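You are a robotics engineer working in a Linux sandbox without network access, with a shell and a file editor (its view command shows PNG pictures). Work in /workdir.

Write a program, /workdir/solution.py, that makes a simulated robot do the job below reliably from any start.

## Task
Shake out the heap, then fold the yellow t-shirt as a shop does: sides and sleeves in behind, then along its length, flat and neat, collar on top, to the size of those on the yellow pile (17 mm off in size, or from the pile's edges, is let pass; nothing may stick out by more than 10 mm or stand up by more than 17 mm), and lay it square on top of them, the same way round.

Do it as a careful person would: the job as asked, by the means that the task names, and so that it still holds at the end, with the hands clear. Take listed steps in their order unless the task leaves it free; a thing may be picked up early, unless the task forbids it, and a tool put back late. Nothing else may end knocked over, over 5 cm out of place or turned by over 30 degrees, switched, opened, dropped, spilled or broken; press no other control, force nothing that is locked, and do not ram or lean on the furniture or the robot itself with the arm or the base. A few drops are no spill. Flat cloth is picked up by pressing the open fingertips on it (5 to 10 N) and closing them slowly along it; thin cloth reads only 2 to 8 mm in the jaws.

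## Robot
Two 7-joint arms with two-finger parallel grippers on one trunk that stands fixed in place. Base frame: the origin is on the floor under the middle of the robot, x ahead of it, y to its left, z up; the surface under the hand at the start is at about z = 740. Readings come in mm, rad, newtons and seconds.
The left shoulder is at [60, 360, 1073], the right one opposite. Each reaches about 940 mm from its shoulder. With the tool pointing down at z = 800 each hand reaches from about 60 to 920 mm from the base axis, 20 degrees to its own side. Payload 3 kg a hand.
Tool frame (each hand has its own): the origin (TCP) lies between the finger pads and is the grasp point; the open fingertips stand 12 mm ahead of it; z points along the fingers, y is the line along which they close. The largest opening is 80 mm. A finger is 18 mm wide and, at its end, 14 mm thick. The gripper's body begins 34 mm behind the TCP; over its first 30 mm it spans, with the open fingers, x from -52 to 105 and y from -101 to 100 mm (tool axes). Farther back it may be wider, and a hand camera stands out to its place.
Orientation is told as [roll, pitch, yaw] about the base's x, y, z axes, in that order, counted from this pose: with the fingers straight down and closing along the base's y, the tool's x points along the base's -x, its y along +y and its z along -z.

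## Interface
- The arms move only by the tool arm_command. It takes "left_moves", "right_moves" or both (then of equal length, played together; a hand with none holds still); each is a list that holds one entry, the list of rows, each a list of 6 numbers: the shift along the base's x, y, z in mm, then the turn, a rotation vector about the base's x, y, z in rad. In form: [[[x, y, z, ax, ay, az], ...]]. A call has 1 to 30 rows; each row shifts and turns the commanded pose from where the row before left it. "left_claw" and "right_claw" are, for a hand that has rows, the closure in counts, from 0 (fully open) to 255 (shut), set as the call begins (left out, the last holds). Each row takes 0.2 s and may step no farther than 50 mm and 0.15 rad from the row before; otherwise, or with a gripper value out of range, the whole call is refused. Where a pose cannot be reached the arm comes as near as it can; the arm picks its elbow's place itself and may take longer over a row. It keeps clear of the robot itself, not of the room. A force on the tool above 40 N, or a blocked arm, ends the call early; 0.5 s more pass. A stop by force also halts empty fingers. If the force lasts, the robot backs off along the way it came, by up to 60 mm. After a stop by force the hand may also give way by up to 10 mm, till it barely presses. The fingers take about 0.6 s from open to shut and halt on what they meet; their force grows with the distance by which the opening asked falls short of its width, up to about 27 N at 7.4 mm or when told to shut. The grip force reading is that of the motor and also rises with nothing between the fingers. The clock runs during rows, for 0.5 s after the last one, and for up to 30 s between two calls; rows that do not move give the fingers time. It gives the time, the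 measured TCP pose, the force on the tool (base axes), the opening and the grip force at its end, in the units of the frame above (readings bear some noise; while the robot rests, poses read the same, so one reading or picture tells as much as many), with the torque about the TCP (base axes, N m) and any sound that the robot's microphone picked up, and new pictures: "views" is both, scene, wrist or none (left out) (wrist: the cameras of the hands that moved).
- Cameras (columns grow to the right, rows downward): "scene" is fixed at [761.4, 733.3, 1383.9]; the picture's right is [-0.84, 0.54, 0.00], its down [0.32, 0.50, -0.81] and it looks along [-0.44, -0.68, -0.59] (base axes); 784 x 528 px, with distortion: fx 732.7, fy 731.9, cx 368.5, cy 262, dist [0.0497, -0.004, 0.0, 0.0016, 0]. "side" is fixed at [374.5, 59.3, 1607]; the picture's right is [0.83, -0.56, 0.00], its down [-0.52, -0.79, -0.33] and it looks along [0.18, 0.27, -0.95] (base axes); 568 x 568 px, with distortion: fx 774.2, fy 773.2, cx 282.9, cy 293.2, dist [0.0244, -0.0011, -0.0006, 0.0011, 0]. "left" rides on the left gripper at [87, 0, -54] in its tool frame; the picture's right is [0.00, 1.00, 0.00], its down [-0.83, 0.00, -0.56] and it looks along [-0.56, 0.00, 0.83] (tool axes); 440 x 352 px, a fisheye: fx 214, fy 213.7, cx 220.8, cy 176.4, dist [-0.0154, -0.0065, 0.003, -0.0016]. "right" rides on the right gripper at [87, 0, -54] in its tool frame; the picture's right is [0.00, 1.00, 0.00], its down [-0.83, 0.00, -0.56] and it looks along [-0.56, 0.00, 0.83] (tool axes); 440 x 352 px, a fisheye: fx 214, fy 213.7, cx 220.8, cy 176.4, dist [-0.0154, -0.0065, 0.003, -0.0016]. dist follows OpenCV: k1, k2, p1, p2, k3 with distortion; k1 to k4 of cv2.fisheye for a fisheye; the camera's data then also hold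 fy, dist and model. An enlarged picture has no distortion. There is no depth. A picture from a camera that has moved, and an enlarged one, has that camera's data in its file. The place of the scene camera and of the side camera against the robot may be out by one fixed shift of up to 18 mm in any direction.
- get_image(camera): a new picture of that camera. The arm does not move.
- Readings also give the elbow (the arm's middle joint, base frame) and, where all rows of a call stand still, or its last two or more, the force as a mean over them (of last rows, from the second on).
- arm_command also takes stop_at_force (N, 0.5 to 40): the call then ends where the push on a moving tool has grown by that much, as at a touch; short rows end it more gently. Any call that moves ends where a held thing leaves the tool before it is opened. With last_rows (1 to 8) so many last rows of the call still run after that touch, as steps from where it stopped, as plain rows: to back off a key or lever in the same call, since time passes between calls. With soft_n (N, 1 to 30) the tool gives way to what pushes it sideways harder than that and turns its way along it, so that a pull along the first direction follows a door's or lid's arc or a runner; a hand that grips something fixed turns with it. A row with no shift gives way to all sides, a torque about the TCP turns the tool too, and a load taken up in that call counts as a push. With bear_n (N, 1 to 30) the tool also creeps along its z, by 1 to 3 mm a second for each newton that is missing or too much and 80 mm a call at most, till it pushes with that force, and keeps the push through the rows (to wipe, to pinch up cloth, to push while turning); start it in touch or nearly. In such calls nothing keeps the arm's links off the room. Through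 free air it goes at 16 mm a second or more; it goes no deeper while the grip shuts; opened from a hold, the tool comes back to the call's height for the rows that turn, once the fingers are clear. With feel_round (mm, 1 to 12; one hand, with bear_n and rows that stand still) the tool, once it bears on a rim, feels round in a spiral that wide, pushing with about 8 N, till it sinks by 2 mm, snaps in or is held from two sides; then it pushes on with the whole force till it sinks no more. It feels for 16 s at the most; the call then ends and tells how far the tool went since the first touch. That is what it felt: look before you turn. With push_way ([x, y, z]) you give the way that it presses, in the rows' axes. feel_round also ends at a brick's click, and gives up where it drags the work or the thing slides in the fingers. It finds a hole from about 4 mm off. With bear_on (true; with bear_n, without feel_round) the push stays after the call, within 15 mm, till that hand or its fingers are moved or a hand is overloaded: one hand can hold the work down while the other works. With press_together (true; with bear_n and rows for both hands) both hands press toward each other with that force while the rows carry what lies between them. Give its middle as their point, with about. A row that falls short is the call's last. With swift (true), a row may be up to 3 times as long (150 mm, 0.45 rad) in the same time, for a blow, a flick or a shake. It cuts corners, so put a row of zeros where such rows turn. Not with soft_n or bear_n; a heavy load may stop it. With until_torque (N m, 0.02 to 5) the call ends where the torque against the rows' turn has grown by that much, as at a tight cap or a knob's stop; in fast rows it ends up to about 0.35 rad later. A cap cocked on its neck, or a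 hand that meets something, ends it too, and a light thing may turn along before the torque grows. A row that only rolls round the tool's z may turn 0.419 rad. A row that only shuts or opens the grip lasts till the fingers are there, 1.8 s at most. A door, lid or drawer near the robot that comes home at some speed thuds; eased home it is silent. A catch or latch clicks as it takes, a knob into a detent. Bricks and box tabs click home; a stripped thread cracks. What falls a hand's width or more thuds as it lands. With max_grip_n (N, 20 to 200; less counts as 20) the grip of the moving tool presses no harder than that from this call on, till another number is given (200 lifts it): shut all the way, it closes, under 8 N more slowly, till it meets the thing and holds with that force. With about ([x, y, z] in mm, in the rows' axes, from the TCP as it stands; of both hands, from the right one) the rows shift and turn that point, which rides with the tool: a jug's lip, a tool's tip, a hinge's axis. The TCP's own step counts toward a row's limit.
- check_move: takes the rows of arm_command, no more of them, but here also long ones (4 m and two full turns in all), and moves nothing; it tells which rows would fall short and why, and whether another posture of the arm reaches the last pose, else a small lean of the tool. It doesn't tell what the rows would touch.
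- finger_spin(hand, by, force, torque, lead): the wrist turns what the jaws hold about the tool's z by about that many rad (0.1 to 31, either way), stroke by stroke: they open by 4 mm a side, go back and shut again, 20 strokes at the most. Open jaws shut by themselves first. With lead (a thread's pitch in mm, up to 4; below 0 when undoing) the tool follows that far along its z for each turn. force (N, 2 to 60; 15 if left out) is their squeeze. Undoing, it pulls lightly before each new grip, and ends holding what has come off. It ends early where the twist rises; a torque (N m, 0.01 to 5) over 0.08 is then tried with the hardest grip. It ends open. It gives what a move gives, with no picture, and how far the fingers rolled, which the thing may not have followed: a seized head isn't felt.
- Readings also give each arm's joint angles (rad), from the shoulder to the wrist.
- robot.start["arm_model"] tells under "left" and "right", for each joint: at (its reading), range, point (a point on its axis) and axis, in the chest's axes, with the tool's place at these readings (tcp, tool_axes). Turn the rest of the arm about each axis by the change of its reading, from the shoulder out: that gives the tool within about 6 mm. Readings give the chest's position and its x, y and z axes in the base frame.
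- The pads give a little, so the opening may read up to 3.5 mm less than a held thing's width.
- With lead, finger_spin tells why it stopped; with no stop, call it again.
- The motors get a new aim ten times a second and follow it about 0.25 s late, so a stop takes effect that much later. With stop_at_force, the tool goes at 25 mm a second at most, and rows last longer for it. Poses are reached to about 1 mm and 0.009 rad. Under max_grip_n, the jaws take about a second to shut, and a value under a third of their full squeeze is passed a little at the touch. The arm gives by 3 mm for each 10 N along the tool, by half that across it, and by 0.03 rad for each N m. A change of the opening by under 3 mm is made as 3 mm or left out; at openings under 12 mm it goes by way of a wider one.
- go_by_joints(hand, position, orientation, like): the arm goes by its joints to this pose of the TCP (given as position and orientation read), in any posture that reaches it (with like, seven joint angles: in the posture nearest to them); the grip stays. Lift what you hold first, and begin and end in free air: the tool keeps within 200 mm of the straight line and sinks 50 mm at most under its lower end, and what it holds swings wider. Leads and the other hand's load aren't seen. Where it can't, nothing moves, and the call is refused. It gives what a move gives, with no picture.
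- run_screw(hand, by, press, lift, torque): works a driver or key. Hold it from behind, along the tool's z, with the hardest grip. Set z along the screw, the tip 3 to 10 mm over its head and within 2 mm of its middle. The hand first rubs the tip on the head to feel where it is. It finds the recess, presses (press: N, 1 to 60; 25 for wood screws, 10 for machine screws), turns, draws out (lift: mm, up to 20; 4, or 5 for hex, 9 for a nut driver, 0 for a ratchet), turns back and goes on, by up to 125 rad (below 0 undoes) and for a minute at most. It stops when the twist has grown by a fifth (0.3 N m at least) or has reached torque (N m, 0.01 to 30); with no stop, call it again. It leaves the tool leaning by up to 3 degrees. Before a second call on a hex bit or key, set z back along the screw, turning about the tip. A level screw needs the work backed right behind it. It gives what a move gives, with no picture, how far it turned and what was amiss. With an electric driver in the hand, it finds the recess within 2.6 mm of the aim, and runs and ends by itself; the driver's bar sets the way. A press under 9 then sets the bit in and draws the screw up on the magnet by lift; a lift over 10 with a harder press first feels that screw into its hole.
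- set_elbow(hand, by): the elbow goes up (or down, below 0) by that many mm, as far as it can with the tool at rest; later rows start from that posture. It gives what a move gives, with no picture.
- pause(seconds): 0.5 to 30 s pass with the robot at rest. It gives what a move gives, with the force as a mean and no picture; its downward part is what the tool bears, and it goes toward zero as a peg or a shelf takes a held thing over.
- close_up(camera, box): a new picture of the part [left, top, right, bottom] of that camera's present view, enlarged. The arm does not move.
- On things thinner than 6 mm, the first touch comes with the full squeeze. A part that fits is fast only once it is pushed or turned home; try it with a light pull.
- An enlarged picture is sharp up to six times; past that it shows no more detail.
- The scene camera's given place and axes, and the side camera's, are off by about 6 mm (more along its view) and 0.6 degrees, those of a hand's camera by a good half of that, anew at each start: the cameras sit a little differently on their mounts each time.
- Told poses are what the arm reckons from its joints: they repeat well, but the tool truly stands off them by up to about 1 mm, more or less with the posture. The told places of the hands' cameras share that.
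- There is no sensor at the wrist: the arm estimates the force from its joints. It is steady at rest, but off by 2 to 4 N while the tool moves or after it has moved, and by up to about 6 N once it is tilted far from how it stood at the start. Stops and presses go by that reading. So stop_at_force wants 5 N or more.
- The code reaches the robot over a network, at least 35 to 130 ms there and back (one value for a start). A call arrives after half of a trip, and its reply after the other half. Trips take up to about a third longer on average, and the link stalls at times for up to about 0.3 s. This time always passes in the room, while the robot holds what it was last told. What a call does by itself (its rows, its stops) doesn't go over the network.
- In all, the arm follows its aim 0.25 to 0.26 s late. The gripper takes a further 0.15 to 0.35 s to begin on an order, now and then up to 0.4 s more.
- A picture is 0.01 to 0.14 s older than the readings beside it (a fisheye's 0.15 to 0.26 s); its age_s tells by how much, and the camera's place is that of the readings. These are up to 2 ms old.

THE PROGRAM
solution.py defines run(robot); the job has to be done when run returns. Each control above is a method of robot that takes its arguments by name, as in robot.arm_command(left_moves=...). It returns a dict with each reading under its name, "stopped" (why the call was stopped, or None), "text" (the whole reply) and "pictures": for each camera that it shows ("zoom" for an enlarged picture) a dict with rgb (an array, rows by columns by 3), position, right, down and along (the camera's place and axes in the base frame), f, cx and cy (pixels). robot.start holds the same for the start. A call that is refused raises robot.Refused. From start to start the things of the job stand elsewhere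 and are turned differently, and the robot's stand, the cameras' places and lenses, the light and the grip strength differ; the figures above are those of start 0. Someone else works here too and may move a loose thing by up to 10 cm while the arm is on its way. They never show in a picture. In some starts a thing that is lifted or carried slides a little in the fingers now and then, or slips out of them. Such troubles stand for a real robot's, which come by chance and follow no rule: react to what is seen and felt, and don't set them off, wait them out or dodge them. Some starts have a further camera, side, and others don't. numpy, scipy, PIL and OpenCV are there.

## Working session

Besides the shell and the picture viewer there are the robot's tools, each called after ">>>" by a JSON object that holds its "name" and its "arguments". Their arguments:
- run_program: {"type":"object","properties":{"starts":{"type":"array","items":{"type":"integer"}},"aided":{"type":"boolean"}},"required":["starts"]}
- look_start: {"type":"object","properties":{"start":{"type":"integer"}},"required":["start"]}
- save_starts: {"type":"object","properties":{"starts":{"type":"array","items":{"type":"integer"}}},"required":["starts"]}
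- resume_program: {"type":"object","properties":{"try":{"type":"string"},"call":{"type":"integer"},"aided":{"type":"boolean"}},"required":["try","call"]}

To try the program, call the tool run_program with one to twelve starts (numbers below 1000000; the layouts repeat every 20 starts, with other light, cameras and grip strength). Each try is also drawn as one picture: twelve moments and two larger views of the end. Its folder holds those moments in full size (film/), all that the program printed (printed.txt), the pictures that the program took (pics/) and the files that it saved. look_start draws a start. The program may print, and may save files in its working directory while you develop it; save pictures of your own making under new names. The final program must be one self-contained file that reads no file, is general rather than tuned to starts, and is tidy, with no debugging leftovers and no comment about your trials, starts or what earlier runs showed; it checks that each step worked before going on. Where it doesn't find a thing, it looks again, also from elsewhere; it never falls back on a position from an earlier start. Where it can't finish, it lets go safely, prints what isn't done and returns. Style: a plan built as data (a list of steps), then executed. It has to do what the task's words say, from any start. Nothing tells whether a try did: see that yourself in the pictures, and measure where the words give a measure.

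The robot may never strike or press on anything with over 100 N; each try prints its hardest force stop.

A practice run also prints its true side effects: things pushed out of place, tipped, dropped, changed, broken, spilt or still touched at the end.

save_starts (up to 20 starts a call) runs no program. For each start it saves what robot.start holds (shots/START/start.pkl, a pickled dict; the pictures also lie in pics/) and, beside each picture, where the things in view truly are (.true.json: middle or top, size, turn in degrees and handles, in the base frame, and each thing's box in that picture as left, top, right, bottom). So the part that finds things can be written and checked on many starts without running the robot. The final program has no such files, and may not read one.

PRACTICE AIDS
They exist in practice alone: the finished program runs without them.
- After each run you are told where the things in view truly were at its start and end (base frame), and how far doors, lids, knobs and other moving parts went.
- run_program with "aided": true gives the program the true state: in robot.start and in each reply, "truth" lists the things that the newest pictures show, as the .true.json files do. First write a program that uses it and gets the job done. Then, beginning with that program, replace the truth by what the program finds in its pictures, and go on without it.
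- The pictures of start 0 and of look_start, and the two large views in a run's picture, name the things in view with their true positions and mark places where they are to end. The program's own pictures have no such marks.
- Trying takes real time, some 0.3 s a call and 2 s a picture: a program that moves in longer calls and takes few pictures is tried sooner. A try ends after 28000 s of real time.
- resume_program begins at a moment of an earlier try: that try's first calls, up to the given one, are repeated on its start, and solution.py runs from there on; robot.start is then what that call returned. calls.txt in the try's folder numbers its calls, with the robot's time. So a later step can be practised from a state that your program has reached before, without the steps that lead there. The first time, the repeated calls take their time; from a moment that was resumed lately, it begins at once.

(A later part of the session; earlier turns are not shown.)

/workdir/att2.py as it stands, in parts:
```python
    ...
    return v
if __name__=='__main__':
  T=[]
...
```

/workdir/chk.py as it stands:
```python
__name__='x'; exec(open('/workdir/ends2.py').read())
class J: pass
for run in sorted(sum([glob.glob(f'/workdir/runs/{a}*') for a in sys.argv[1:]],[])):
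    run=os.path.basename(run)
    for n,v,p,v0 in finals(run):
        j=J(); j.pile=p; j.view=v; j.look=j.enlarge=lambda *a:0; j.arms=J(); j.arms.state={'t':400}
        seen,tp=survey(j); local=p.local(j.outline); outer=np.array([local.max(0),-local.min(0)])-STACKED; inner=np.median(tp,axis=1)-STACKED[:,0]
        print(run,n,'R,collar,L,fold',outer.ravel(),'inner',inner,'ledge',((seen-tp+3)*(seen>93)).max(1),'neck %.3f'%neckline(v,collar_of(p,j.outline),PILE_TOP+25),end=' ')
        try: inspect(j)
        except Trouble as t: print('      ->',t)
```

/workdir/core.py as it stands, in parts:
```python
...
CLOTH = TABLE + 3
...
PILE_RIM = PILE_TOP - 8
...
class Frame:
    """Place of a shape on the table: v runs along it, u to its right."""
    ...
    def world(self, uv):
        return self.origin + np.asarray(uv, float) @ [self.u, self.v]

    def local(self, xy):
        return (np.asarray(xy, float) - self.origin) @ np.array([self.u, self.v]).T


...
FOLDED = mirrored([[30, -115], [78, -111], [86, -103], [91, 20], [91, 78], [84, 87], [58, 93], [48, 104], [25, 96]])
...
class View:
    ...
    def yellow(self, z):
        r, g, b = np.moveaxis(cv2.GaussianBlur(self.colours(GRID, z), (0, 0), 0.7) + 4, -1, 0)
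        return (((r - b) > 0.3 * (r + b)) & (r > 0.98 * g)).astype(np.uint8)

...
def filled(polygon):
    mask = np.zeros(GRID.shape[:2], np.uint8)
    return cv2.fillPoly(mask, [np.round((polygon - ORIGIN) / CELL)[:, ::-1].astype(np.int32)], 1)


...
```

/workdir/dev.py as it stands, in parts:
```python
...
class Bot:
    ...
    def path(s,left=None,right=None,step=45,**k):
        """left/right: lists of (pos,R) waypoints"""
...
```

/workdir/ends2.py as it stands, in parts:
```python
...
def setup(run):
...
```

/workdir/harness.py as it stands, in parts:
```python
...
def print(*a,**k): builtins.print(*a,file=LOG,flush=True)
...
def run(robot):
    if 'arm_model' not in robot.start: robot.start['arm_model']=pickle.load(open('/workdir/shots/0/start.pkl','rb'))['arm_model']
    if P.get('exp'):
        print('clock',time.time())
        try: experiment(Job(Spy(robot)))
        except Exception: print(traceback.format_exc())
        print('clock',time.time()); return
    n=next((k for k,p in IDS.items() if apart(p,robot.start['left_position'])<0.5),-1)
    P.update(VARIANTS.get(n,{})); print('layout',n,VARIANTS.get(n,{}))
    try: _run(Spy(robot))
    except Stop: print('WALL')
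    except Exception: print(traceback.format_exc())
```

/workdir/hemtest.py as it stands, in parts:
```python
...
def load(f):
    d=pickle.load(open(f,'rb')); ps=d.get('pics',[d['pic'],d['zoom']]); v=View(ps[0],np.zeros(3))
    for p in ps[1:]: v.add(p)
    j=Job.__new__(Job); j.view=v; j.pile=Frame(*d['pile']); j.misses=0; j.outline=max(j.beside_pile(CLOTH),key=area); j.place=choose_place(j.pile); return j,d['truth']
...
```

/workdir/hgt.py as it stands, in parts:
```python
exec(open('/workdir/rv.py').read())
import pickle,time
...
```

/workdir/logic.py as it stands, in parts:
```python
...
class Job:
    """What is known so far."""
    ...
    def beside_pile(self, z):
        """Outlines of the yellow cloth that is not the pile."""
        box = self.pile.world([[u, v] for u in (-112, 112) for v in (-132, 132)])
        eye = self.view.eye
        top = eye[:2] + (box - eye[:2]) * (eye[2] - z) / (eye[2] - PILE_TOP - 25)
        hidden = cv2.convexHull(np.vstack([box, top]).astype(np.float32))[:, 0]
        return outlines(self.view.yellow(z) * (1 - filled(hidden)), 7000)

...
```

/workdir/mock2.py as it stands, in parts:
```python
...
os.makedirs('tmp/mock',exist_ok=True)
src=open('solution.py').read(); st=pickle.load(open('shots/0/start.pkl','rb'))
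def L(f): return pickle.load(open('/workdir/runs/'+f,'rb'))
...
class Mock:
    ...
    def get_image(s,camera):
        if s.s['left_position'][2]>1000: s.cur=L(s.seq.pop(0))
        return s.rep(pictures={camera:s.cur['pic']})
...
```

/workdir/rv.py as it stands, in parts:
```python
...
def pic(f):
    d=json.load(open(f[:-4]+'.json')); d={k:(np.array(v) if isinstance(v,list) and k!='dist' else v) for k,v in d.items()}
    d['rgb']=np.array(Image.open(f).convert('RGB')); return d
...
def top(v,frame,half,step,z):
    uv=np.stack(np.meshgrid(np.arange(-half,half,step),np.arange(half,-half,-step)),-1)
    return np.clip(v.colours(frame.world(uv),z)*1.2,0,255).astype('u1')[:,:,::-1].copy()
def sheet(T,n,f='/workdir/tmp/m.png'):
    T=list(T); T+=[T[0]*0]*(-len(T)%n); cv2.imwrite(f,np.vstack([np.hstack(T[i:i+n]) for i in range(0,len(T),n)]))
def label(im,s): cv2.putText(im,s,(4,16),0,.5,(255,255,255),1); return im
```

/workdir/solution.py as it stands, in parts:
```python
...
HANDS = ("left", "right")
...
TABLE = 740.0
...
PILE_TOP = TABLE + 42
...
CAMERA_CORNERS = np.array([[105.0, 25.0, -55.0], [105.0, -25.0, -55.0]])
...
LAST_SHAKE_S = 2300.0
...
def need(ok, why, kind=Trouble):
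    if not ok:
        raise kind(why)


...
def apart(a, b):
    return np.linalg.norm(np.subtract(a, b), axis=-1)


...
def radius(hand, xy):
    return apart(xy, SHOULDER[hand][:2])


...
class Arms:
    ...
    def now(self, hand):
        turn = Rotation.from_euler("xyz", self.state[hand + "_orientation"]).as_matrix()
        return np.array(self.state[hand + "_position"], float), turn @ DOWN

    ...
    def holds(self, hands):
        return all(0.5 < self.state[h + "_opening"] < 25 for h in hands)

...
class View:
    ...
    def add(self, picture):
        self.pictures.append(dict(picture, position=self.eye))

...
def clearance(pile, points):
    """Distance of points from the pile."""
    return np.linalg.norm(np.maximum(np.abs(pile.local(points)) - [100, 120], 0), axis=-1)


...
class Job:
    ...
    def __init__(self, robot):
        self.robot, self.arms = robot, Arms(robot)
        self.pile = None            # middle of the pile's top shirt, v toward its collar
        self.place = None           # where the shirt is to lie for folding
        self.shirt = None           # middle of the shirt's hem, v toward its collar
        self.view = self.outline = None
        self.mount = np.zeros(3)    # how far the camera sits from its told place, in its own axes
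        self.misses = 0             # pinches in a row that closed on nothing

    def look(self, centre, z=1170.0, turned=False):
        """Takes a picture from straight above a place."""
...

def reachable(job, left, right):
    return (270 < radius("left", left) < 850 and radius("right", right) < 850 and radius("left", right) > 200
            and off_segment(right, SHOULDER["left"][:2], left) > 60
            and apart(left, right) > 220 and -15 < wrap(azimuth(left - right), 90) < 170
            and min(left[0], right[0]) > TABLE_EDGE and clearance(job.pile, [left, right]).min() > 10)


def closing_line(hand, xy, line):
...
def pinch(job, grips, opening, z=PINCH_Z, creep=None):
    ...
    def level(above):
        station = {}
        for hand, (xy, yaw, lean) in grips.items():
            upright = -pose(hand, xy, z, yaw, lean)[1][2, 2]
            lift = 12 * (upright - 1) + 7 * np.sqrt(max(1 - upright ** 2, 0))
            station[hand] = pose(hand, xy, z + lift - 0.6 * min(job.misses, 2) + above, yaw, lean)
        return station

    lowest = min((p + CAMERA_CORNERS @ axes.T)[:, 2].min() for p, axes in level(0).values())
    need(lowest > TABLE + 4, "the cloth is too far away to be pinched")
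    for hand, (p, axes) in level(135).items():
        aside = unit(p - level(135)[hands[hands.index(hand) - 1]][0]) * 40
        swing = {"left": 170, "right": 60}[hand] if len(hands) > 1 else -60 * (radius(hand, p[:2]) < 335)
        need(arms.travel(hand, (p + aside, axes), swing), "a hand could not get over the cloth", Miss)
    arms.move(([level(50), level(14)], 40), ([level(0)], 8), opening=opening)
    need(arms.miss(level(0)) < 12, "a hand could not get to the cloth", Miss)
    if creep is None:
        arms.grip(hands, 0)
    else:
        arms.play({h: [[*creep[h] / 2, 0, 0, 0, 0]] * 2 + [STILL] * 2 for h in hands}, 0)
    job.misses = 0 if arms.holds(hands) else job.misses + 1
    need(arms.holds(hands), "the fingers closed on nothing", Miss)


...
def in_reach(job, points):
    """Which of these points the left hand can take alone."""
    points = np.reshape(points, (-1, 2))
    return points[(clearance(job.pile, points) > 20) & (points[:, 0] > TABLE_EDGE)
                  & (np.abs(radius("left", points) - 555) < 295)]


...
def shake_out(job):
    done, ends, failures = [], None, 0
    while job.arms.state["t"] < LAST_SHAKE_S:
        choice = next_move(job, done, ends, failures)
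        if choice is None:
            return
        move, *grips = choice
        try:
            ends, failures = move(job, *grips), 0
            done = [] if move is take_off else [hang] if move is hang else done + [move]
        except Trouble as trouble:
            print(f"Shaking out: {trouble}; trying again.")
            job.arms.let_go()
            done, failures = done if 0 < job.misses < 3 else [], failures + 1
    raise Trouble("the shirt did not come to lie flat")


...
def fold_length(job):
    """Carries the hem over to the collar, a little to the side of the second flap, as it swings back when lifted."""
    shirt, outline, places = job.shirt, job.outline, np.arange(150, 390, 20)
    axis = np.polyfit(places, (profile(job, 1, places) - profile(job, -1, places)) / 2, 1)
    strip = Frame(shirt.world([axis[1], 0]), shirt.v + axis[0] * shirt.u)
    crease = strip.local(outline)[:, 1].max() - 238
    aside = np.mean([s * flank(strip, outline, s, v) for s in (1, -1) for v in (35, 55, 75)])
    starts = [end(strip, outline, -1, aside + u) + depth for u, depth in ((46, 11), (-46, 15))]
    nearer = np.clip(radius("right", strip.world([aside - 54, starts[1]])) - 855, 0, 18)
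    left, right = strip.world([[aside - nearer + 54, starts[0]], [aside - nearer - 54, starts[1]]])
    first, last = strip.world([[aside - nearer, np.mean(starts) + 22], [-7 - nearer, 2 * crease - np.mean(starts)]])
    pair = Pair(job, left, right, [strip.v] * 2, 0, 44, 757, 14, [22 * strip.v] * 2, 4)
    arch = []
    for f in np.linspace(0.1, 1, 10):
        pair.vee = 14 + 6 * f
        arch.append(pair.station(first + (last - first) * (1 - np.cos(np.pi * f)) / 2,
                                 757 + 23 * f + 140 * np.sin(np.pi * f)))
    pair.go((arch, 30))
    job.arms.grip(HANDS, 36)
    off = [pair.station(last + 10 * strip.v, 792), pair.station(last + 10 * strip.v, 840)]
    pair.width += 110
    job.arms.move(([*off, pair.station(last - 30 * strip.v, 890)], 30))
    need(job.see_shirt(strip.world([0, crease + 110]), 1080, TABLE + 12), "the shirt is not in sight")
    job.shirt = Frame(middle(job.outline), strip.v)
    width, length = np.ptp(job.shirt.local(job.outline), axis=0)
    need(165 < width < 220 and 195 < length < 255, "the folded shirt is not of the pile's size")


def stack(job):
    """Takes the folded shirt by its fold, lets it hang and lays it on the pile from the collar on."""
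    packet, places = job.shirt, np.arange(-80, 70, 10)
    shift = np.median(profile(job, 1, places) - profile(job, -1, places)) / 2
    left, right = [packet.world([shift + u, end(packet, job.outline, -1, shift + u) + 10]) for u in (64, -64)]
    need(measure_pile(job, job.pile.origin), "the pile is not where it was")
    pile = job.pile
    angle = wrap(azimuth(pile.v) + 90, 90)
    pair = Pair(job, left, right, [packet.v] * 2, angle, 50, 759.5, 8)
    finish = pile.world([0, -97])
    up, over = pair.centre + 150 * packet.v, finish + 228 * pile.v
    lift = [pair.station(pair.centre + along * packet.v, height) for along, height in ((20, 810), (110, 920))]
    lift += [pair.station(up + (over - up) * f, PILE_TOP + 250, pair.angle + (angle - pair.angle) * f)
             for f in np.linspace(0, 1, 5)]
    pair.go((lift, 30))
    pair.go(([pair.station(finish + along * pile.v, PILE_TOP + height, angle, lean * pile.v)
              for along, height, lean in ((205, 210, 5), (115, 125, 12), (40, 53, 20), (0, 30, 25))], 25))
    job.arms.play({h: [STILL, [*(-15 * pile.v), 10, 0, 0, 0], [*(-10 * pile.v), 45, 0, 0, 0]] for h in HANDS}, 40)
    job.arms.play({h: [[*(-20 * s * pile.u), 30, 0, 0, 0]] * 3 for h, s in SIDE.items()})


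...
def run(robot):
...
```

```bash
cd /workdir; cat > tmp/loop.py <<'E'
__name__='x'; exec(open('/workdir/ends2.py').read())
V,pile=setup('037_start436'); T=[]
class J: pass
j=J(); j.pile=pile
for n,v in V:
    if 580<n<690:
        j.view=v; O=Job.beside_pile(j,CLOTH); o=max(O,key=area)
        C=Frame((600,130),(1,0)); im=top(v,C,240,1.5,743)
        px=lambda p:np.round((C.local(p)*[1,-1]+240)/1.5).astype(np.int32)
        cv2.polylines(im,[px(o)],True,(255,0,0),1); cv2.polylines(im,[px(pile.world([[-100,-120],[100,-120],[100,120],[-100,120]]))],True,(0,0,255),1)
        share=v.yellow(PILE_RIM)[filled(pile.world(0.85*FOLDED))>0].mean()
        T.append(label(im,f'{n} {share:.2f}'))
sheet(T[:10],5)
E
python3 tmp/loop.py; sed -n 555,600p runs/037_start436/calls.txt | awk '{printf "%s:%s:%s ",$1,$2,substr($4,1,3)}'
```

```text
555:1217.6:arm 556:1219.0:arm 557:1220.3:arm 558:1223.3:go_ 559:1223.4:get 560:1223.7:clo 561:1226.9:go_ 562:1228.7:arm 563:1230.0:arm 564:1231.5:arm 565:1232.7:arm 566:1235.7:go_ 567:1235.9:get 568:1236.1:clo 569:1239.3:go_ 570:1241.1:arm 571:1242.5:arm 572:1244.1:arm 573:1245.3:arm 574:1247.7:go_ 575:1247.9:get 576:1248.1:clo 577:1250.6:go_ 578:1252.4:arm 579:1253.8:arm 580:1255.2:arm 581:1256.4:arm 582:1258.7:go_ 583:1258.8:get 584:1259.0:clo 585:1261.5:go_ 586:1263.5:arm 587:1264.8:arm 588:1266.4:arm 589:1267.7:arm 590:1269.9:go_ 591:1270.0:get 592:1270.3:clo 593:1272.8:go_ 594:1274.7:arm 595:1276.1:arm 596:1277.5:arm 597:1278.8:arm 598:1281.8:go_ 599:1281.9:get 600:1282.2:clo 
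```

View /workdir/tmp/m.png

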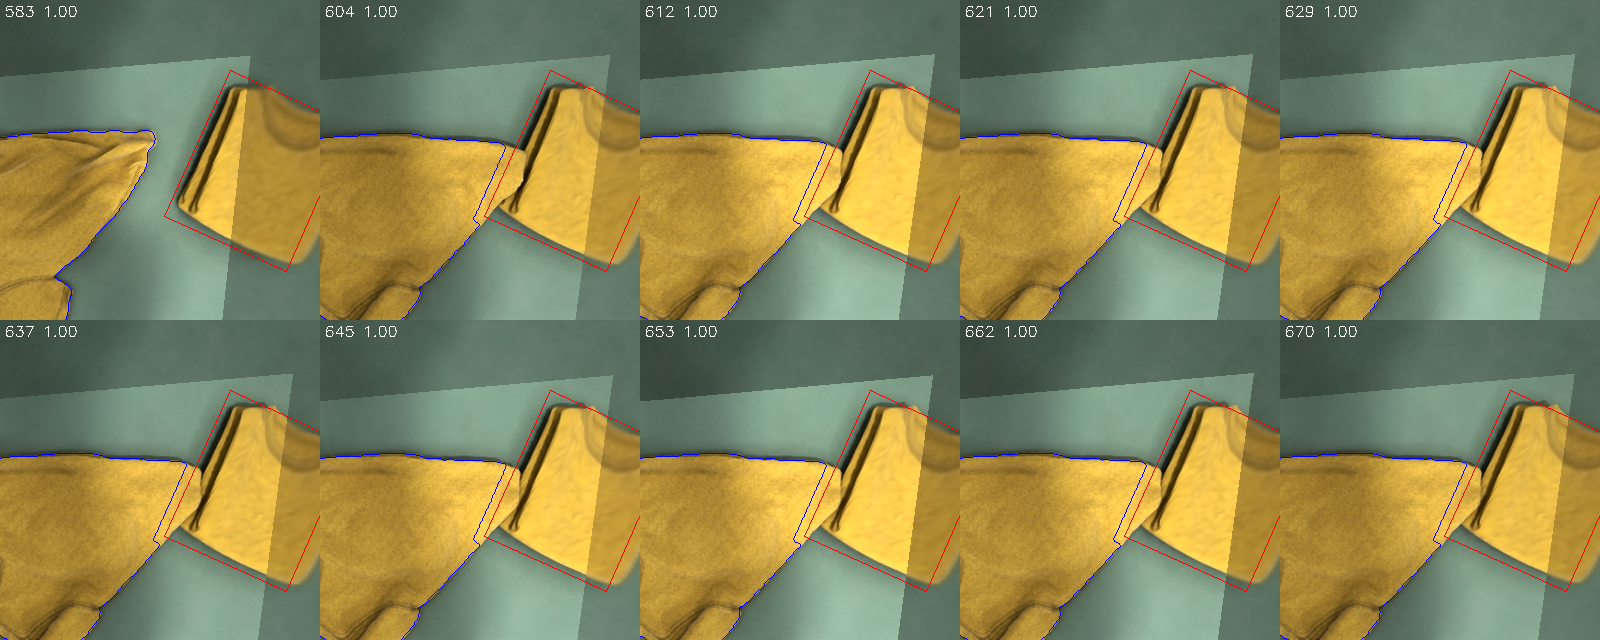

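```bash
cd /workdir; python3 - <<'E'
s=open('solution.py').read()
def sub(a,b):
    global s
    assert s.count(a)==1,(s.count(a),a)
    s=s.replace(a,b)
sub('''        self.misses = 0             # pinches in a row that closed on nothing
''','''        self.misses = 0             # pinches in a row that closed on nothing
        self.barred = []            # places that the hands could not get to since the last pinch
''')
sub('''def reachable(job, left, right):
''','''def unbarred(job, points):
    return np.all(apart(np.reshape(points, (-1, 1, 2)), np.reshape(job.barred, (1, -1, 2))) > 70, axis=1)


def reachable(job, left, right):
''')
sub('''clearance(job.pile, [left, right]).min() > 10)
''','''clearance(job.pile, [left, right]).min() > 10
            and unbarred(job, [left, right]).all())
''')
sub('''    lowest = min((p + CAMERA_CORNERS @ axes.T)[:, 2].min() for p, axes in level(0).values())
    need(lowest > TABLE + 4, "the cloth is too far away to be pinched")
''','''    job.barred += [xy for xy, _, _ in grips.values()]
    fingers = np.array([[x, y * (opening / 2 + 14), 0] for x in (-9, 9) for y in (-1, 1)])
    for p, axes in level(0).values():
        need((p + CAMERA_CORNERS @ axes.T)[:, 2].min() > TABLE + 4, "the cloth is too far away to be pinched")
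        need(z > PILE_TOP or clearance(job.pile, (p + fingers @ axes.T)[:, :2]).min() > 0,
             "the cloth is too near the pile to be pinched")
''')
sub('''"a hand could not get to the cloth", Miss)
''','''"a hand could not get to the cloth", Miss)
    job.barred = []
''')
sub('''                  & (np.abs(radius("left", points) - 555) < 295)]''','''                  & (np.abs(radius("left", points) - 555) < 295) & unbarred(job, points)]''')
sub('''    while job.arms.state["t"] < LAST_SHAKE_S:''','''    while job.arms.state["t"] < LAST_SHAKE_S and failures < 8:''')
open('solution.py','w').write(s)
E
awk 'length>120' solution.py
sed -i "s/j.arms.state={'t':400}/j.arms.state={'t':400}; j.allowed=lambda x:99/" chk.py
(timeout 200 python3 chk.py 037_ 2>&1 | sed 's/The shirt is.*//' | cut -c1-130 | grep -v "^ *->" > tmp/chk37.txt &) 
python3 mock2.py ik | head -5; sleep 45; cat tmp/chk37.txt
```

```text
The shirt is 88 mm off the pile's size and edges, and sticks out by 33 mm.
The shirt stands up by 54 mm.
Could not leave it flat: something stands up.
Not done: leave it flat
t 252.8
037_start419 211 R,collar,L,fold [13.8  6.3 -1.1  6. ] inner [10.4 -4. ] ledge [3.5 3.4] neck 0.153 
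037_start419 406 R,collar,L,fold [ 4.3  2.7 -3.   1.3] inner [ 1.5 -8.5] ledge [3.8 0. ] neck 0.157 
037_start421 184 R,collar,L,fold [10.   8.6  3.  -1.9] inner [5.2 0.1] ledge [3.1 4.7] neck 0.202 
037_start422 330 R,collar,L,fold [-3.6  9.9  3.2  6.7] inner [-4.7 -0.4] ledge [0.  3.5] neck 0.154 
037_start422 887 R,collar,L,fold [14.1  6.2  0.9  4.4] inner [ 5.  -0.1] ledge [12.6  4.1] neck 0.119 
037_start425 212 R,collar,L,fold [ 7.6 -8.7 -1.5 10.4] inner [-8. -5.] ledge [25.1  3.5] neck 0.200 
037_start425 411 R,collar,L,fold [-1.1 -1.4  1.2  2.7] inner [-6.3 -3.2] ledge [3.  5.6] neck 0.119 
037_start426 249 R,collar,L,fold [ 3.3  3.1 -0.3  1.8] inner [ 0.3 -6.4] ledge [3.4 3. ] neck 0.119 
037_start427 267 R,collar,L,fold [11.3  2.3 -7.5 -4.2] inner [ 3.8 -8.9] ledge [3.3 0. ] neck 0.131 
037_start429 232 R,collar,L,fold [25.3  9.2 10.1  6.9] inner [13.8  5.8] ledge [3.8 3. ] neck 0.200 
037_start429 487 R,collar,L,fold [-1.2  0.2  3.7  4.5] inner [-2.6  2.2] ledge [3. 3.] neck 0.114 
037_start433 184 R,collar,L,fold [ 0.4  6.1 -0.2 -3.5] inner [-6.  -3.5] ledge [0. 3.] neck 0.095 
037_start435 233 R,collar,L,fold [14.5  1.8  0.4 -1. ] inner [10.  -2.5] ledge [4.1 4. ] neck 0.157 
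037_start435 715 R,collar,L,fold [3.1 4.7 0.2 2.7] inner [-4. -5.] ledge [3.8 3.6] neck 0.137 
037_start436 229 R,collar,L,fold [-2.2  3.2 17.5 10. ] inner [-17.5   7.5] ledge [ 0. 12.] neck 0.097 
037_start436 442 R,collar,L,fold [4.9 3.7 2.5 3.6] inner [-6.1  1.3] ledge [3.1 3.4] neck 0.144 
037_start438 185 R,collar,L,fold [-4.5 -1.5  6.6  2.3] inner [-15.5   3.5] ledge [0.  3.8] neck 0.082 
037_start438 727 R,collar,L,fold [ 4.9  5.7 -2.1  0.1] inner [-1.1 -4. ] ledge [3.4 0. ] neck 0.086 
037_start440 186 R,collar,L,fold [ 6.7  7.6 -4.2 -1.3] inner [ 0.8 -6.4] ledge [3. 0.] neck 0.121 
```

```bash
cd /workdir; sed -i 's/\[-7 - nearer, 2 \* crease/[-4 - nearer, 2 * crease/; s/pile.world(\[0, -97\])/pile.world([-1, -97])/' solution.py; diff old/final_037.py solution.py
cat > replay.py <<'E'
exec(open('/workdir/rv.py').read())
import pickle,builtins
st=pickle.load(open('/workdir/shots/0/start.pkl','rb'))
class Refused(Exception): pass
class End(BaseException): pass
class Mock:
    Refused=Refused
    def __init__(s,name,stuck=None):
        s.start=st; s.s={k:v for k,v in st.items() if k not in('pictures','truth')}; s.t=0; s.stuck=stuck
        s.F=[f for f in sorted(glob.glob(f'/workdir/runs/{name}/pics/*.png'),key=lambda f:int(os.path.basename(f).split('_')[0])) if not os.path.basename(f).startswith('000')]; s.i=0
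    def rep(s,**k): return dict(s.s,t=s.t,stopped=None,text='',**k)
    def arm_command(s,**k):
        for h in HANDS:
            if h+'_moves' in k:
                rows=np.array(k[h+'_moves'][0]); f=3 if k.get('swift') else 1
                assert 1<=len(rows)<=30 and np.linalg.norm(rows[:,:3],axis=1).max()<=50*f+1e-6 and np.linalg.norm(rows[:,3:],axis=1).max()<=.15*f
                for r in rows:
                    s.s[h+'_position']=np.add(s.s[h+'_position'],r[:3]); s.s[h+'_orientation']=(Rotation.from_rotvec(r[3:])*Rotation.from_euler('xyz',s.s[h+'_orientation'])).as_euler('xyz')
                if h+'_claw' in k: s.s[h+'_opening']=max(3,round(80*(1-k[h+'_claw']/255)))
        s.t+=.2*len(rows)+.5; return s.rep()
    def go_by_joints(s,hand,position,orientation,like): s.s[hand+'_position']=position; s.s[hand+'_orientation']=orientation; s.t+=3; return s.rep()
    def nxt(s,kind):
        if s.i>=len(s.F): raise End('pictures ran out')
        f=s.F[s.i]; s.i+=1; p=pic(f)
        if not f.endswith(kind+'.png') or apart(p['position'],s.s['left_position'])>125: raise End(f'left the record at {os.path.basename(f)}')
        return s.rep(pictures={kind:p})
    def get_image(s,camera): return s.nxt('left')
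    def close_up(s,camera,box): return s.nxt('zoom')
posture=lambda *a:np.zeros(7)
_cl=clearance; C=[]
def clearance(p,pts):
    r=_cl(p,pts)
    if sys._getframe(1).f_code.co_name=='pinch': C.append(r.min())
    return r
if __name__=='__main__':
  for name in sys.argv[1:]:
    C.clear(); out=[]; print=lambda *a:out.append(' '.join(map(str,a))); m=Mock(name)
    try: run(m); e='returned'
    except End as x: e=str(x)
    builtins.print(name,e,f'{m.i}/{len(m.F)} pinches',len(C),'least',np.sort(C)[:3].round(),'GUARD' if any('too near' in o or 'too far' in o for o in out) else '',out[-1:],flush=True)
E
export OMP_NUM_THREADS=1 OPENBLAS_NUM_THREADS=1
(timeout 240 python3 replay.py 037_start4{21,26,33,40,19,25,29,22} 035_start2{02,10,16,07,15} > tmp/r1.txt 2>&1 &); timeout 240 python3 replay.py 036_start3{22,23,24,26,28,32,33,34,37,21,29} 037_start4{36,35} > tmp/r2.txt 2>&1; sleep 5; cat tmp/r1.txt tmp/r2.txt
```

```text
492a493
>         self.barred = []            # places that the hands could not get to since the last pinch
600a602,605
> def unbarred(job, points):
>     return np.all(apart(np.reshape(points, (-1, 1, 2)), np.reshape(job.barred, (1, -1, 2))) > 70, axis=1)
> 
> 
605c610,611
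<             and min(left[0], right[0]) > TABLE_EDGE and clearance(job.pile, [left, right]).min() > 10)
---
>             and min(left[0], right[0]) > TABLE_EDGE and clearance(job.pile, [left, right]).min() > 10
>             and unbarred(job, [left, right]).all())
629,630c635,640
<     lowest = min((p + CAMERA_CORNERS @ axes.T)[:, 2].min() for p, axes in level(0).values())
<     need(lowest > TABLE + 4, "the cloth is too far away to be pinched")
---
>     job.barred += [xy for xy, _, _ in grips.values()]
>     fingers = np.array([[x, y * (opening / 2 + 14), 0] for x in (-9, 9) for y in (-1, 1)])
>     for p, axes in level(0).values():
>         need((p + CAMERA_CORNERS @ axes.T)[:, 2].min() > TABLE + 4, "the cloth is too far away to be pinched")
>         need(z > PILE_TOP or clearance(job.pile, (p + fingers @ axes.T)[:, :2]).min() > 0,
>              "the cloth is too near the pile to be pinched")
636a647
>     job.barred = []
825c836
<                   & (np.abs(radius("left", points) - 555) < 295)]
---
>                   & (np.abs(radius("left", points) - 555) < 295) & unbarred(job, points)]
902c913
<     while job.arms.state["t"] < LAST_SHAKE_S:
---
>     while job.arms.state["t"] < LAST_SHAKE_S and failures < 8:
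990c1001
<     first, last = strip.world([[aside - nearer, np.mean(starts) + 22], [-7 - nearer, 2 * crease - np.mean(starts)]])
---
>     first, last = strip.world([[aside - nearer, np.mean(starts) + 22], [-4 - nearer, 2 * crease - np.mean(starts)]])
1017c1028
<     finish = pile.world([0, -97])
---
>     finish = pile.world([-1, -97])
037_start421 returned 34/34 pinches 15 least [101. 105. 145.]  ['The shirt lies folded on the pile.']
037_start426 returned 43/43 pinches 22 least [60. 61. 78.]  ['The shirt lies folded on the pile.']
037_start433 returned 34/34 pinches 15 least [40. 52. 90.]  ['The shirt lies folded on the pile.']
037_start440 returned 34/34 pinches 15 least [30. 66. 84.]  ['The shirt lies folded on the pile.']
037_start419 returned 69/69 pinches 36 least [29. 41. 47.]  ['The shirt lies folded on the pile.']
037_start425 returned 69/69 pinches 37 least [77. 85. 89.]  ['The shirt lies folded on the pile.']
037_start429 returned 81/81 pinches 47 least [ 7. 36. 37.]  ['The shirt lies folded on the pile.']
037_start422 left the record at 541_left.png 89/144 pinches 54 least [ 4. 11. 15.]  ['Could not leave it neat and square: it is not square on the pile.']
035_start202 pictures ran out 30/30 pinches 15 least [19. 23. 73.]  ["The shirt is 12 mm off the pile's size and edges, and sticks out by 6 mm."]
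035_start210 pictures ran out 34/34 pinches 18 least [30. 48. 51.]  ["The shirt is 10 mm off the pile's size and edges, and sticks out by 4 mm."]
035_start216 pictures ran out 36/36 pinches 20 least [13. 24. 29.]  ["The shirt is 9 mm off the pile's size and edges, and sticks out by 3 mm."]
035_start207 pictures ran out 37/37 pinches 21 least [36. 40. 61.]  ["The shirt is 13 mm off the pile's size and edges, and sticks out by 3 mm."]
035_start215 pictures ran out 37/37 pinches 21 least [50. 56. 69.]  ["The shirt is 12 mm off the pile's size and edges, and sticks out by 7 mm."]
036_start322 left the record at 356_zoom.png 57/86 pinches 34 least [ 0. 20. 27.] GUARD ['Shaking out: the cloth is too near the pile to be pinched; trying again.']
036_start323 pictures ran out 30/30 pinches 15 least [ 95. 106. 126.]  ["The shirt is 12 mm off the pile's size and edges, and sticks out by 4 mm."]
036_start324 pictures ran out 30/30 pinches 15 least [ 71.  94. 105.]  ["The shirt is 8 mm off the pile's size and edges, and sticks out by 8 mm."]
036_start326 pictures ran out 34/34 pinches 18 least [ 58.  85. 128.]  ["The shirt is 8 mm off the pile's size and edges, and sticks out by 3 mm."]
036_start328 pictures ran out 30/30 pinches 15 least [27. 61. 71.]  ["The shirt is 7 mm off the pile's size and edges, and sticks out by 3 mm."]
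036_start332 pictures ran out 30/30 pinches 15 least [ 59. 128. 132.]  ["The shirt is 12 mm off the pile's size and edges, and sticks out by 3 mm."]
036_start333 pictures ran out 30/30 pinches 15 least [ 48.  60. 100.]  ["The shirt is 9 mm off the pile's size and edges, and sticks out by 5 mm."]
036_start334 pictures ran out 30/30 pinches 15 least [62. 77. 87.]  ["The shirt is 6 mm off the pile's size and edges, and sticks out by 4 mm."]
036_start337 pictures ran out 34/34 pinches 18 least [ 73. 124. 145.]  ["The shirt is 5 mm off the pile's size and edges, and sticks out by 4 mm."]
036_start321 pictures ran out 59/59 pinches 32 least [ 69.  97. 107.]  ["The shirt is 7 mm off the pile's size and edges, and sticks out by 5 mm."]
036_start329 pictures ran out 70/70 pinches 41 least [ 6. 25. 31.]  ["The shirt is 10 mm off the pile's size and edges, and sticks out by 4 mm."]
037_start436 pictures ran out 288/288 pinches 204 least [0. 0. 0.] GUARD ['Shaking out: the cloth is too near the pile to be pinched; trying again.']
037_start435 returned 114/114 pinches 75 least [43. 43. 44.]  ['The shirt lies folded on the pile.']
```

```bash
cd /workdir && python3 -c "import ast;ast.parse(open('solution.py').read());print('syntax ok')" && wc -l solution.py && diff old/final_037.py solution.py; echo ---; cat replay.py | head -120; ls
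```

```text
syntax ok
1138 solution.py
492a493
>         self.barred = []            # places that the hands could not get to since the last pinch
600a602,605
> def unbarred(job, points):
>     return np.all(apart(np.reshape(points, (-1, 1, 2)), np.reshape(job.barred, (1, -1, 2))) > 70, axis=1)
> 
> 
605c610,611
<             and min(left[0], right[0]) > TABLE_EDGE and clearance(job.pile, [left, right]).min() > 10)
---
>             and min(left[0], right[0]) > TABLE_EDGE and clearance(job.pile, [left, right]).min() > 10
>             and unbarred(job, [left, right]).all())
629,630c635,640
<     lowest = min((p + CAMERA_CORNERS @ axes.T)[:, 2].min() for p, axes in level(0).values())
<     need(lowest > TABLE + 4, "the cloth is too far away to be pinched")
---
>     job.barred += [xy for xy, _, _ in grips.values()]
>     fingers = np.array([[x, y * (opening / 2 + 14), 0] for x in (-9, 9) for y in (-1, 1)])
>     for p, axes in level(0).values():
>         need((p + CAMERA_CORNERS @ axes.T)[:, 2].min() > TABLE + 4, "the cloth is too far away to be pinched")
>         need(z > PILE_TOP or clearance(job.pile, (p + fingers @ axes.T)[:, :2]).min() > 0,
>              "the cloth is too near the pile to be pinched")
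636a647
>     job.barred = []
825c836
<                   & (np.abs(radius("left", points) - 555) < 295)]
---
>                   & (np.abs(radius("left", points) - 555) < 295) & unbarred(job, points)]
902c913
<     while job.arms.state["t"] < LAST_SHAKE_S:
---
>     while job.arms.state["t"] < LAST_SHAKE_S and failures < 8:
990c1001
<     first, last = strip.world([[aside - nearer, np.mean(starts) + 22], [-7 - nearer, 2 * crease - np.mean(starts)]])
---
>     first, last = strip.world([[aside - nearer, np.mean(starts) + 22], [-4 - nearer, 2 * crease - np.mean(starts)]])
1017c1028
<     finish = pile.world([0, -97])
---
>     finish = pile.world([-1, -97])
---
exec(open('/workdir/rv.py').read())
import pickle,builtins
st=pickle.load(open('/workdir/shots/0/start.pkl','rb'))
class Refused(Exception): pass
class End(BaseException): pass
class Mock:
    Refused=Refused
    def __init__(s,name,stuck=None):
        s.start=st; s.s={k:v for k,v in st.items() if k not in('pictures','truth')}; s.t=0; s.stuck=stuck
        s.F=[f for f in sorted(glob.glob(f'/workdir/runs/{name}/pics/*.png'),key=lambda f:int(os.path.basename(f).split('_')[0])) if not os.path.basename(f).startswith('000')]; s.i=0
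    def rep(s,**k): return dict(s.s,t=s.t,stopped=None,text='',**k)
    def arm_command(s,**k):
        for h in HANDS:
            if h+'_moves' in k:
                rows=np.array(k[h+'_moves'][0]); f=3 if k.get('swift') else 1
                assert 1<=len(rows)<=30 and np.linalg.norm(rows[:,:3],axis=1).max()<=50*f+1e-6 and np.linalg.norm(rows[:,3:],axis=1).max()<=.15*f
                for r in rows:
                    s.s[h+'_position']=np.add(s.s[h+'_position'],r[:3]); s.s[h+'_orientation']=(Rotation.from_rotvec(r[3:])*Rotation.from_euler('xyz',s.s[h+'_orientation'])).as_euler('xyz')
                if h+'_claw' in k: s.s[h+'_opening']=max(3,round(80*(1-k[h+'_claw']/255)))
        s.t+=.2*len(rows)+.5; return s.rep()
    def go_by_joints(s,hand,position,orientation,like): s.s[hand+'_position']=position; s.s[hand+'_orientation']=orientation; s.t+=3; return s.rep()
    def nxt(s,kind):
        if s.i>=len(s.F): raise End('pictures ran out')
        f=s.F[s.i]; s.i+=1; p=pic(f)
        if not f.endswith(kind+'.png') or apart(p['position'],s.s['left_position'])>125: raise End(f'left the record at {os.path.basename(f)}')
        return s.rep(pictures={kind:p})
    def get_image(s,camera): return s.nxt('left')
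    def close_up(s,camera,box): return s.nxt('zoom')
posture=lambda *a:np.zeros(7)
_cl=clearance; C=[]
def clearance(p,pts):
    r=_cl(p,pts)
    if sys._getframe(1).f_code.co_name=='pinch': C.append(r.min())
    return r
if __name__=='__main__':
  for name in sys.argv[1:]:
    C.clear(); out=[]; print=lambda *a:out.append(' '.join(map(str,a))); m=Mock(name)
    try: run(m); e='returned'
    except End as x: e=str(x)
    builtins.print(name,e,f'{m.i}/{len(m.F)} pinches',len(C),'least',np.sort(C)[:3].round(),'GUARD' if any('too near' in o or 'too far' in o for o in out) else '',out[-1:],flush=True)
att.py
att2.py
build.sh
chk.py
core.py
dev.py
ends.py
ends2.py
exp.py
exp12.py
expt.py
final.py
fl.py
harness.py
hemtest.py
hgt.py
ids.py
kin.py
last2.py
lg.sh
lib0.py
logic.py
mkids.py
mkstates.py
mock.py
mock2.py
mont.py
old
params.py
params_023.py
pics
prof.py
replay.py
runs
rv.py
shots
sl.py
sn.py
snaps.py
solution.py
start0
states.pkl
stv.py
t1.py
t2.py
t3.py
tmp
wp.py
```

```bash
cd /workdir && grep -nE "open\(|pickle|truth|imwrite|np\.load|np\.save|start [0-9]|trial|TODO|debug" solution.py; echo ---; grep -n "^def \|^class " solution.py
```

```text
---
36:class Trouble(Exception):
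40:class Miss(Trouble):
44:def need(ok, why, kind=Trouble):
51:def unit(v):
55:def apart(a, b):
59:def heading(degrees):
63:def azimuth(v):
68:def left_of(v):
72:def off_segment(point, a, b):
76:def wrap(degrees, about=0.0, period=360.0):
80:def at(xy, z):
85:class Frame:
99:def mirrored(half):
104:def evenly(polygon, step):
111:def area(outline):
115:def middle(outline):
128:def radius(hand, xy):
132:def outward(hand, xy):
136:def leaned(lean):
141:def wrist_reach(hand, p, fingers):
147:def pose(hand, xy, z, yaw, lean=(0.0, 0.0)):
158:def easy_yaw(hand, xy, line, turn=0.0):
163:def counts(opening):
167:def difference(a, b):
171:def spaced(stations, step):
187:def chain(model, angles):
197:def posture(model, hand, goal, swing):
214:class Arms:
299:def project(camera, points):
312:class View:
341:def filled(polygon):
346:def outlines(mask, least=4000):
358:def refit(frame, points, outline):
372:def fit_shape(points, outline):
389:def flank(frame, outline, side, v):
396:def end(frame, outline, way, u):
403:def extreme(outline, way):
407:def pointing(outline, tip):
414:def corners(outline):
420:def stitched(view, outline):
429:def find_hem(view, outline):
444:def neckline(view, collar, z):
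454:def top_edge(view, frame, side, places, z):
464:def relief(views, pile):
475:def clearance(pile, points):
482:class Job:
543:def piles_in_view(job):
548:def measure_pile(job, guess, turned=False):
564:def find_pile(job):
572:def set_camera(job):
581:def room(place, pile):
592:def choose_place(pile):
602:def unbarred(job, points):
606:def reachable(job, left, right):
614:def closing_line(hand, xy, line):
620:def pinch(job, grips, opening, z=PINCH_Z, creep=None):
656:class Pair:
717:def tip_grip(job, tip):
722:def take_tips(job, left, right, final):
727:def tips_reachable(job, left, right):
733:def draw_out(job, xy, line, z=PINCH_Z):
752:def hang(job, tip):
756:def take_off(job):
760:def spread(job, left, right):
773:def trail_hem(job, left, right):
786:def hem_grips(job, hem):
793:def lay_flat(job, left, right):
808:def lies_flat(job):
816:def collar_of(frame, outline):
820:def face_up(job, shirt):
826:def sleeves(job, frame, high=0.35):
832:def in_reach(job, points):
839:def farthest(job, point):
845:def by_tips(job, move, tips):
852:def good_moves(job, shirt, done, ends):
888:def next_move(job, done, ends, failures):
911:def shake_out(job):
930:def profile(job, side, places):
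934:def follow(job, still):
942:def fold_in(job, side, start, finish, high, upper=False):
964:def fold_sleeve(job, side):
978:def fold_side(job, side):
991:def fold_length(job):
1019:def stack(job):
1040:def pat(job):
1054:def survey(job):
1066:def inspect(job):
1080:def check_flat(job):
1113:def perform(job, words, step, arguments):
1129:def run(robot):
```

```bash
cd /workdir && for d in runs/035_* runs/036_* runs/037_*; do echo "$d $(stat -c '%y' $d | cut -c6-19) calls=$(wc -l < $d/calls.txt) pics=$(ls $d/pics/*.png | wc -l) first=$(ls -tr --time-style=+%H:%M -l $d/pics | sed -n 2p | awk '{print $6}') last=$(ls -t --time-style=+%H:%M -l $d/pics | sed -n 2p | awk '{print $6}')"; done; ls -l --time-style=+%d_%H:%M old/final_03* solution.py
```

```text
runs/035_start202 12-28 07:44:22 calls=152 pics=34 first=00:00 last=00:00
runs/035_start205 12-28 07:54:42 calls=177 pics=38 first=00:00 last=00:00
runs/035_start206 12-28 07:58:45 calls=267 pics=75 first=00:00 last=00:00
runs/035_start207 12-28 07:54:57 calls=193 pics=41 first=00:00 last=00:00
runs/035_start209 12-28 08:31:59 calls=460 pics=84 first=00:00 last=00:00
runs/035_start210 12-28 07:53:13 calls=178 pics=38 first=00:00 last=00:00
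runs/035_start211 12-28 07:45:30 calls=152 pics=34 first=00:00 last=00:00
runs/035_start213 12-28 08:56:31 calls=709 pics=129 first=00:00 last=00:00
runs/035_start215 12-28 07:57:43 calls=194 pics=41 first=00:00 last=00:00
runs/035_start216 12-28 07:56:54 calls=191 pics=40 first=00:00 last=00:00
runs/035_start218 12-28 07:57:28 calls=203 pics=42 first=00:00 last=00:00
runs/035_start220 12-28 07:48:16 calls=164 pics=36 first=00:00 last=00:00
runs/036_start321 12-28 10:04:24 calls=323 pics=63 first=00:00 last=00:00
runs/036_start322 12-28 10:38:53 calls=490 pics=90 first=00:00 last=00:00
runs/036_start323 12-28 09:41:32 calls=152 pics=34 first=00:00 last=00:00
runs/036_start324 12-28 09:41:15 calls=152 pics=34 first=00:00 last=00:00
runs/036_start326 12-28 09:46:53 calls=177 pics=38 first=00:00 last=00:00
runs/036_start328 12-28 09:40:47 calls=152 pics=34 first=00:00 last=00:00
runs/036_start329 12-28 10:14:22 calls=389 pics=74 first=00:00 last=00:00
runs/036_start332 12-28 09:39:42 calls=152 pics=34 first=00:00 last=00:00
runs/036_start333 12-28 09:40:16 calls=152 pics=34 first=00:00 last=00:00
runs/036_start334 12-28 09:38:44 calls=152 pics=34 first=00:00 last=00:00
runs/036_start337 12-28 09:46:19 calls=177 pics=38 first=00:00 last=00:00
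runs/036_start339 12-28 11:49:37 calls=992 pics=168 first=00:00 last=00:00
runs/037_start419 12-28 13:16:10 calls=364 pics=73 first=00:00 last=00:00
runs/037_start421 12-28 12:35:11 calls=158 pics=38 first=00:00 last=00:00
runs/037_start422 12-28 14:59:57 calls=819 pics=148 first=00:00 last=00:00
runs/037_start425 12-28 13:13:41 calls=368 pics=73 first=00:00 last=00:00
runs/037_start426 12-28 12:47:16 calls=213 pics=47 first=00:00 last=00:00
runs/037_start427 12-28 12:53:37 calls=234 pics=50 first=00:00 last=00:00
runs/037_start429 12-28 13:26:18 calls=437 pics=85 first=00:00 last=00:00
runs/037_start433 12-28 12:34:43 calls=158 pics=38 first=00:00 last=00:00
runs/037_start435 12-28 14:37:37 calls=658 pics=118 first=00:00 last=00:00
runs/037_start436 12-28 14:52:36 calls=1335 pics=292 first=00:00 last=00:00
runs/037_start438 12-28 14:35:28 calls=668 pics=120 first=00:00 last=00:00
runs/037_start440 12-28 12:33:52 calls=159 pics=38 first=00:00 last=00:00
-rw-r--r-- 1 agent agent 48172 28_09:00 old/final_035.py
-rw-r--r-- 1 agent agent 48535 28_09:01 old/final_036.py
-rw-r--r-- 1 agent agent 50146 28_11:58 old/final_037.py
-rw-r--r-- 1 agent agent 50773 28_15:06 solution.py
```

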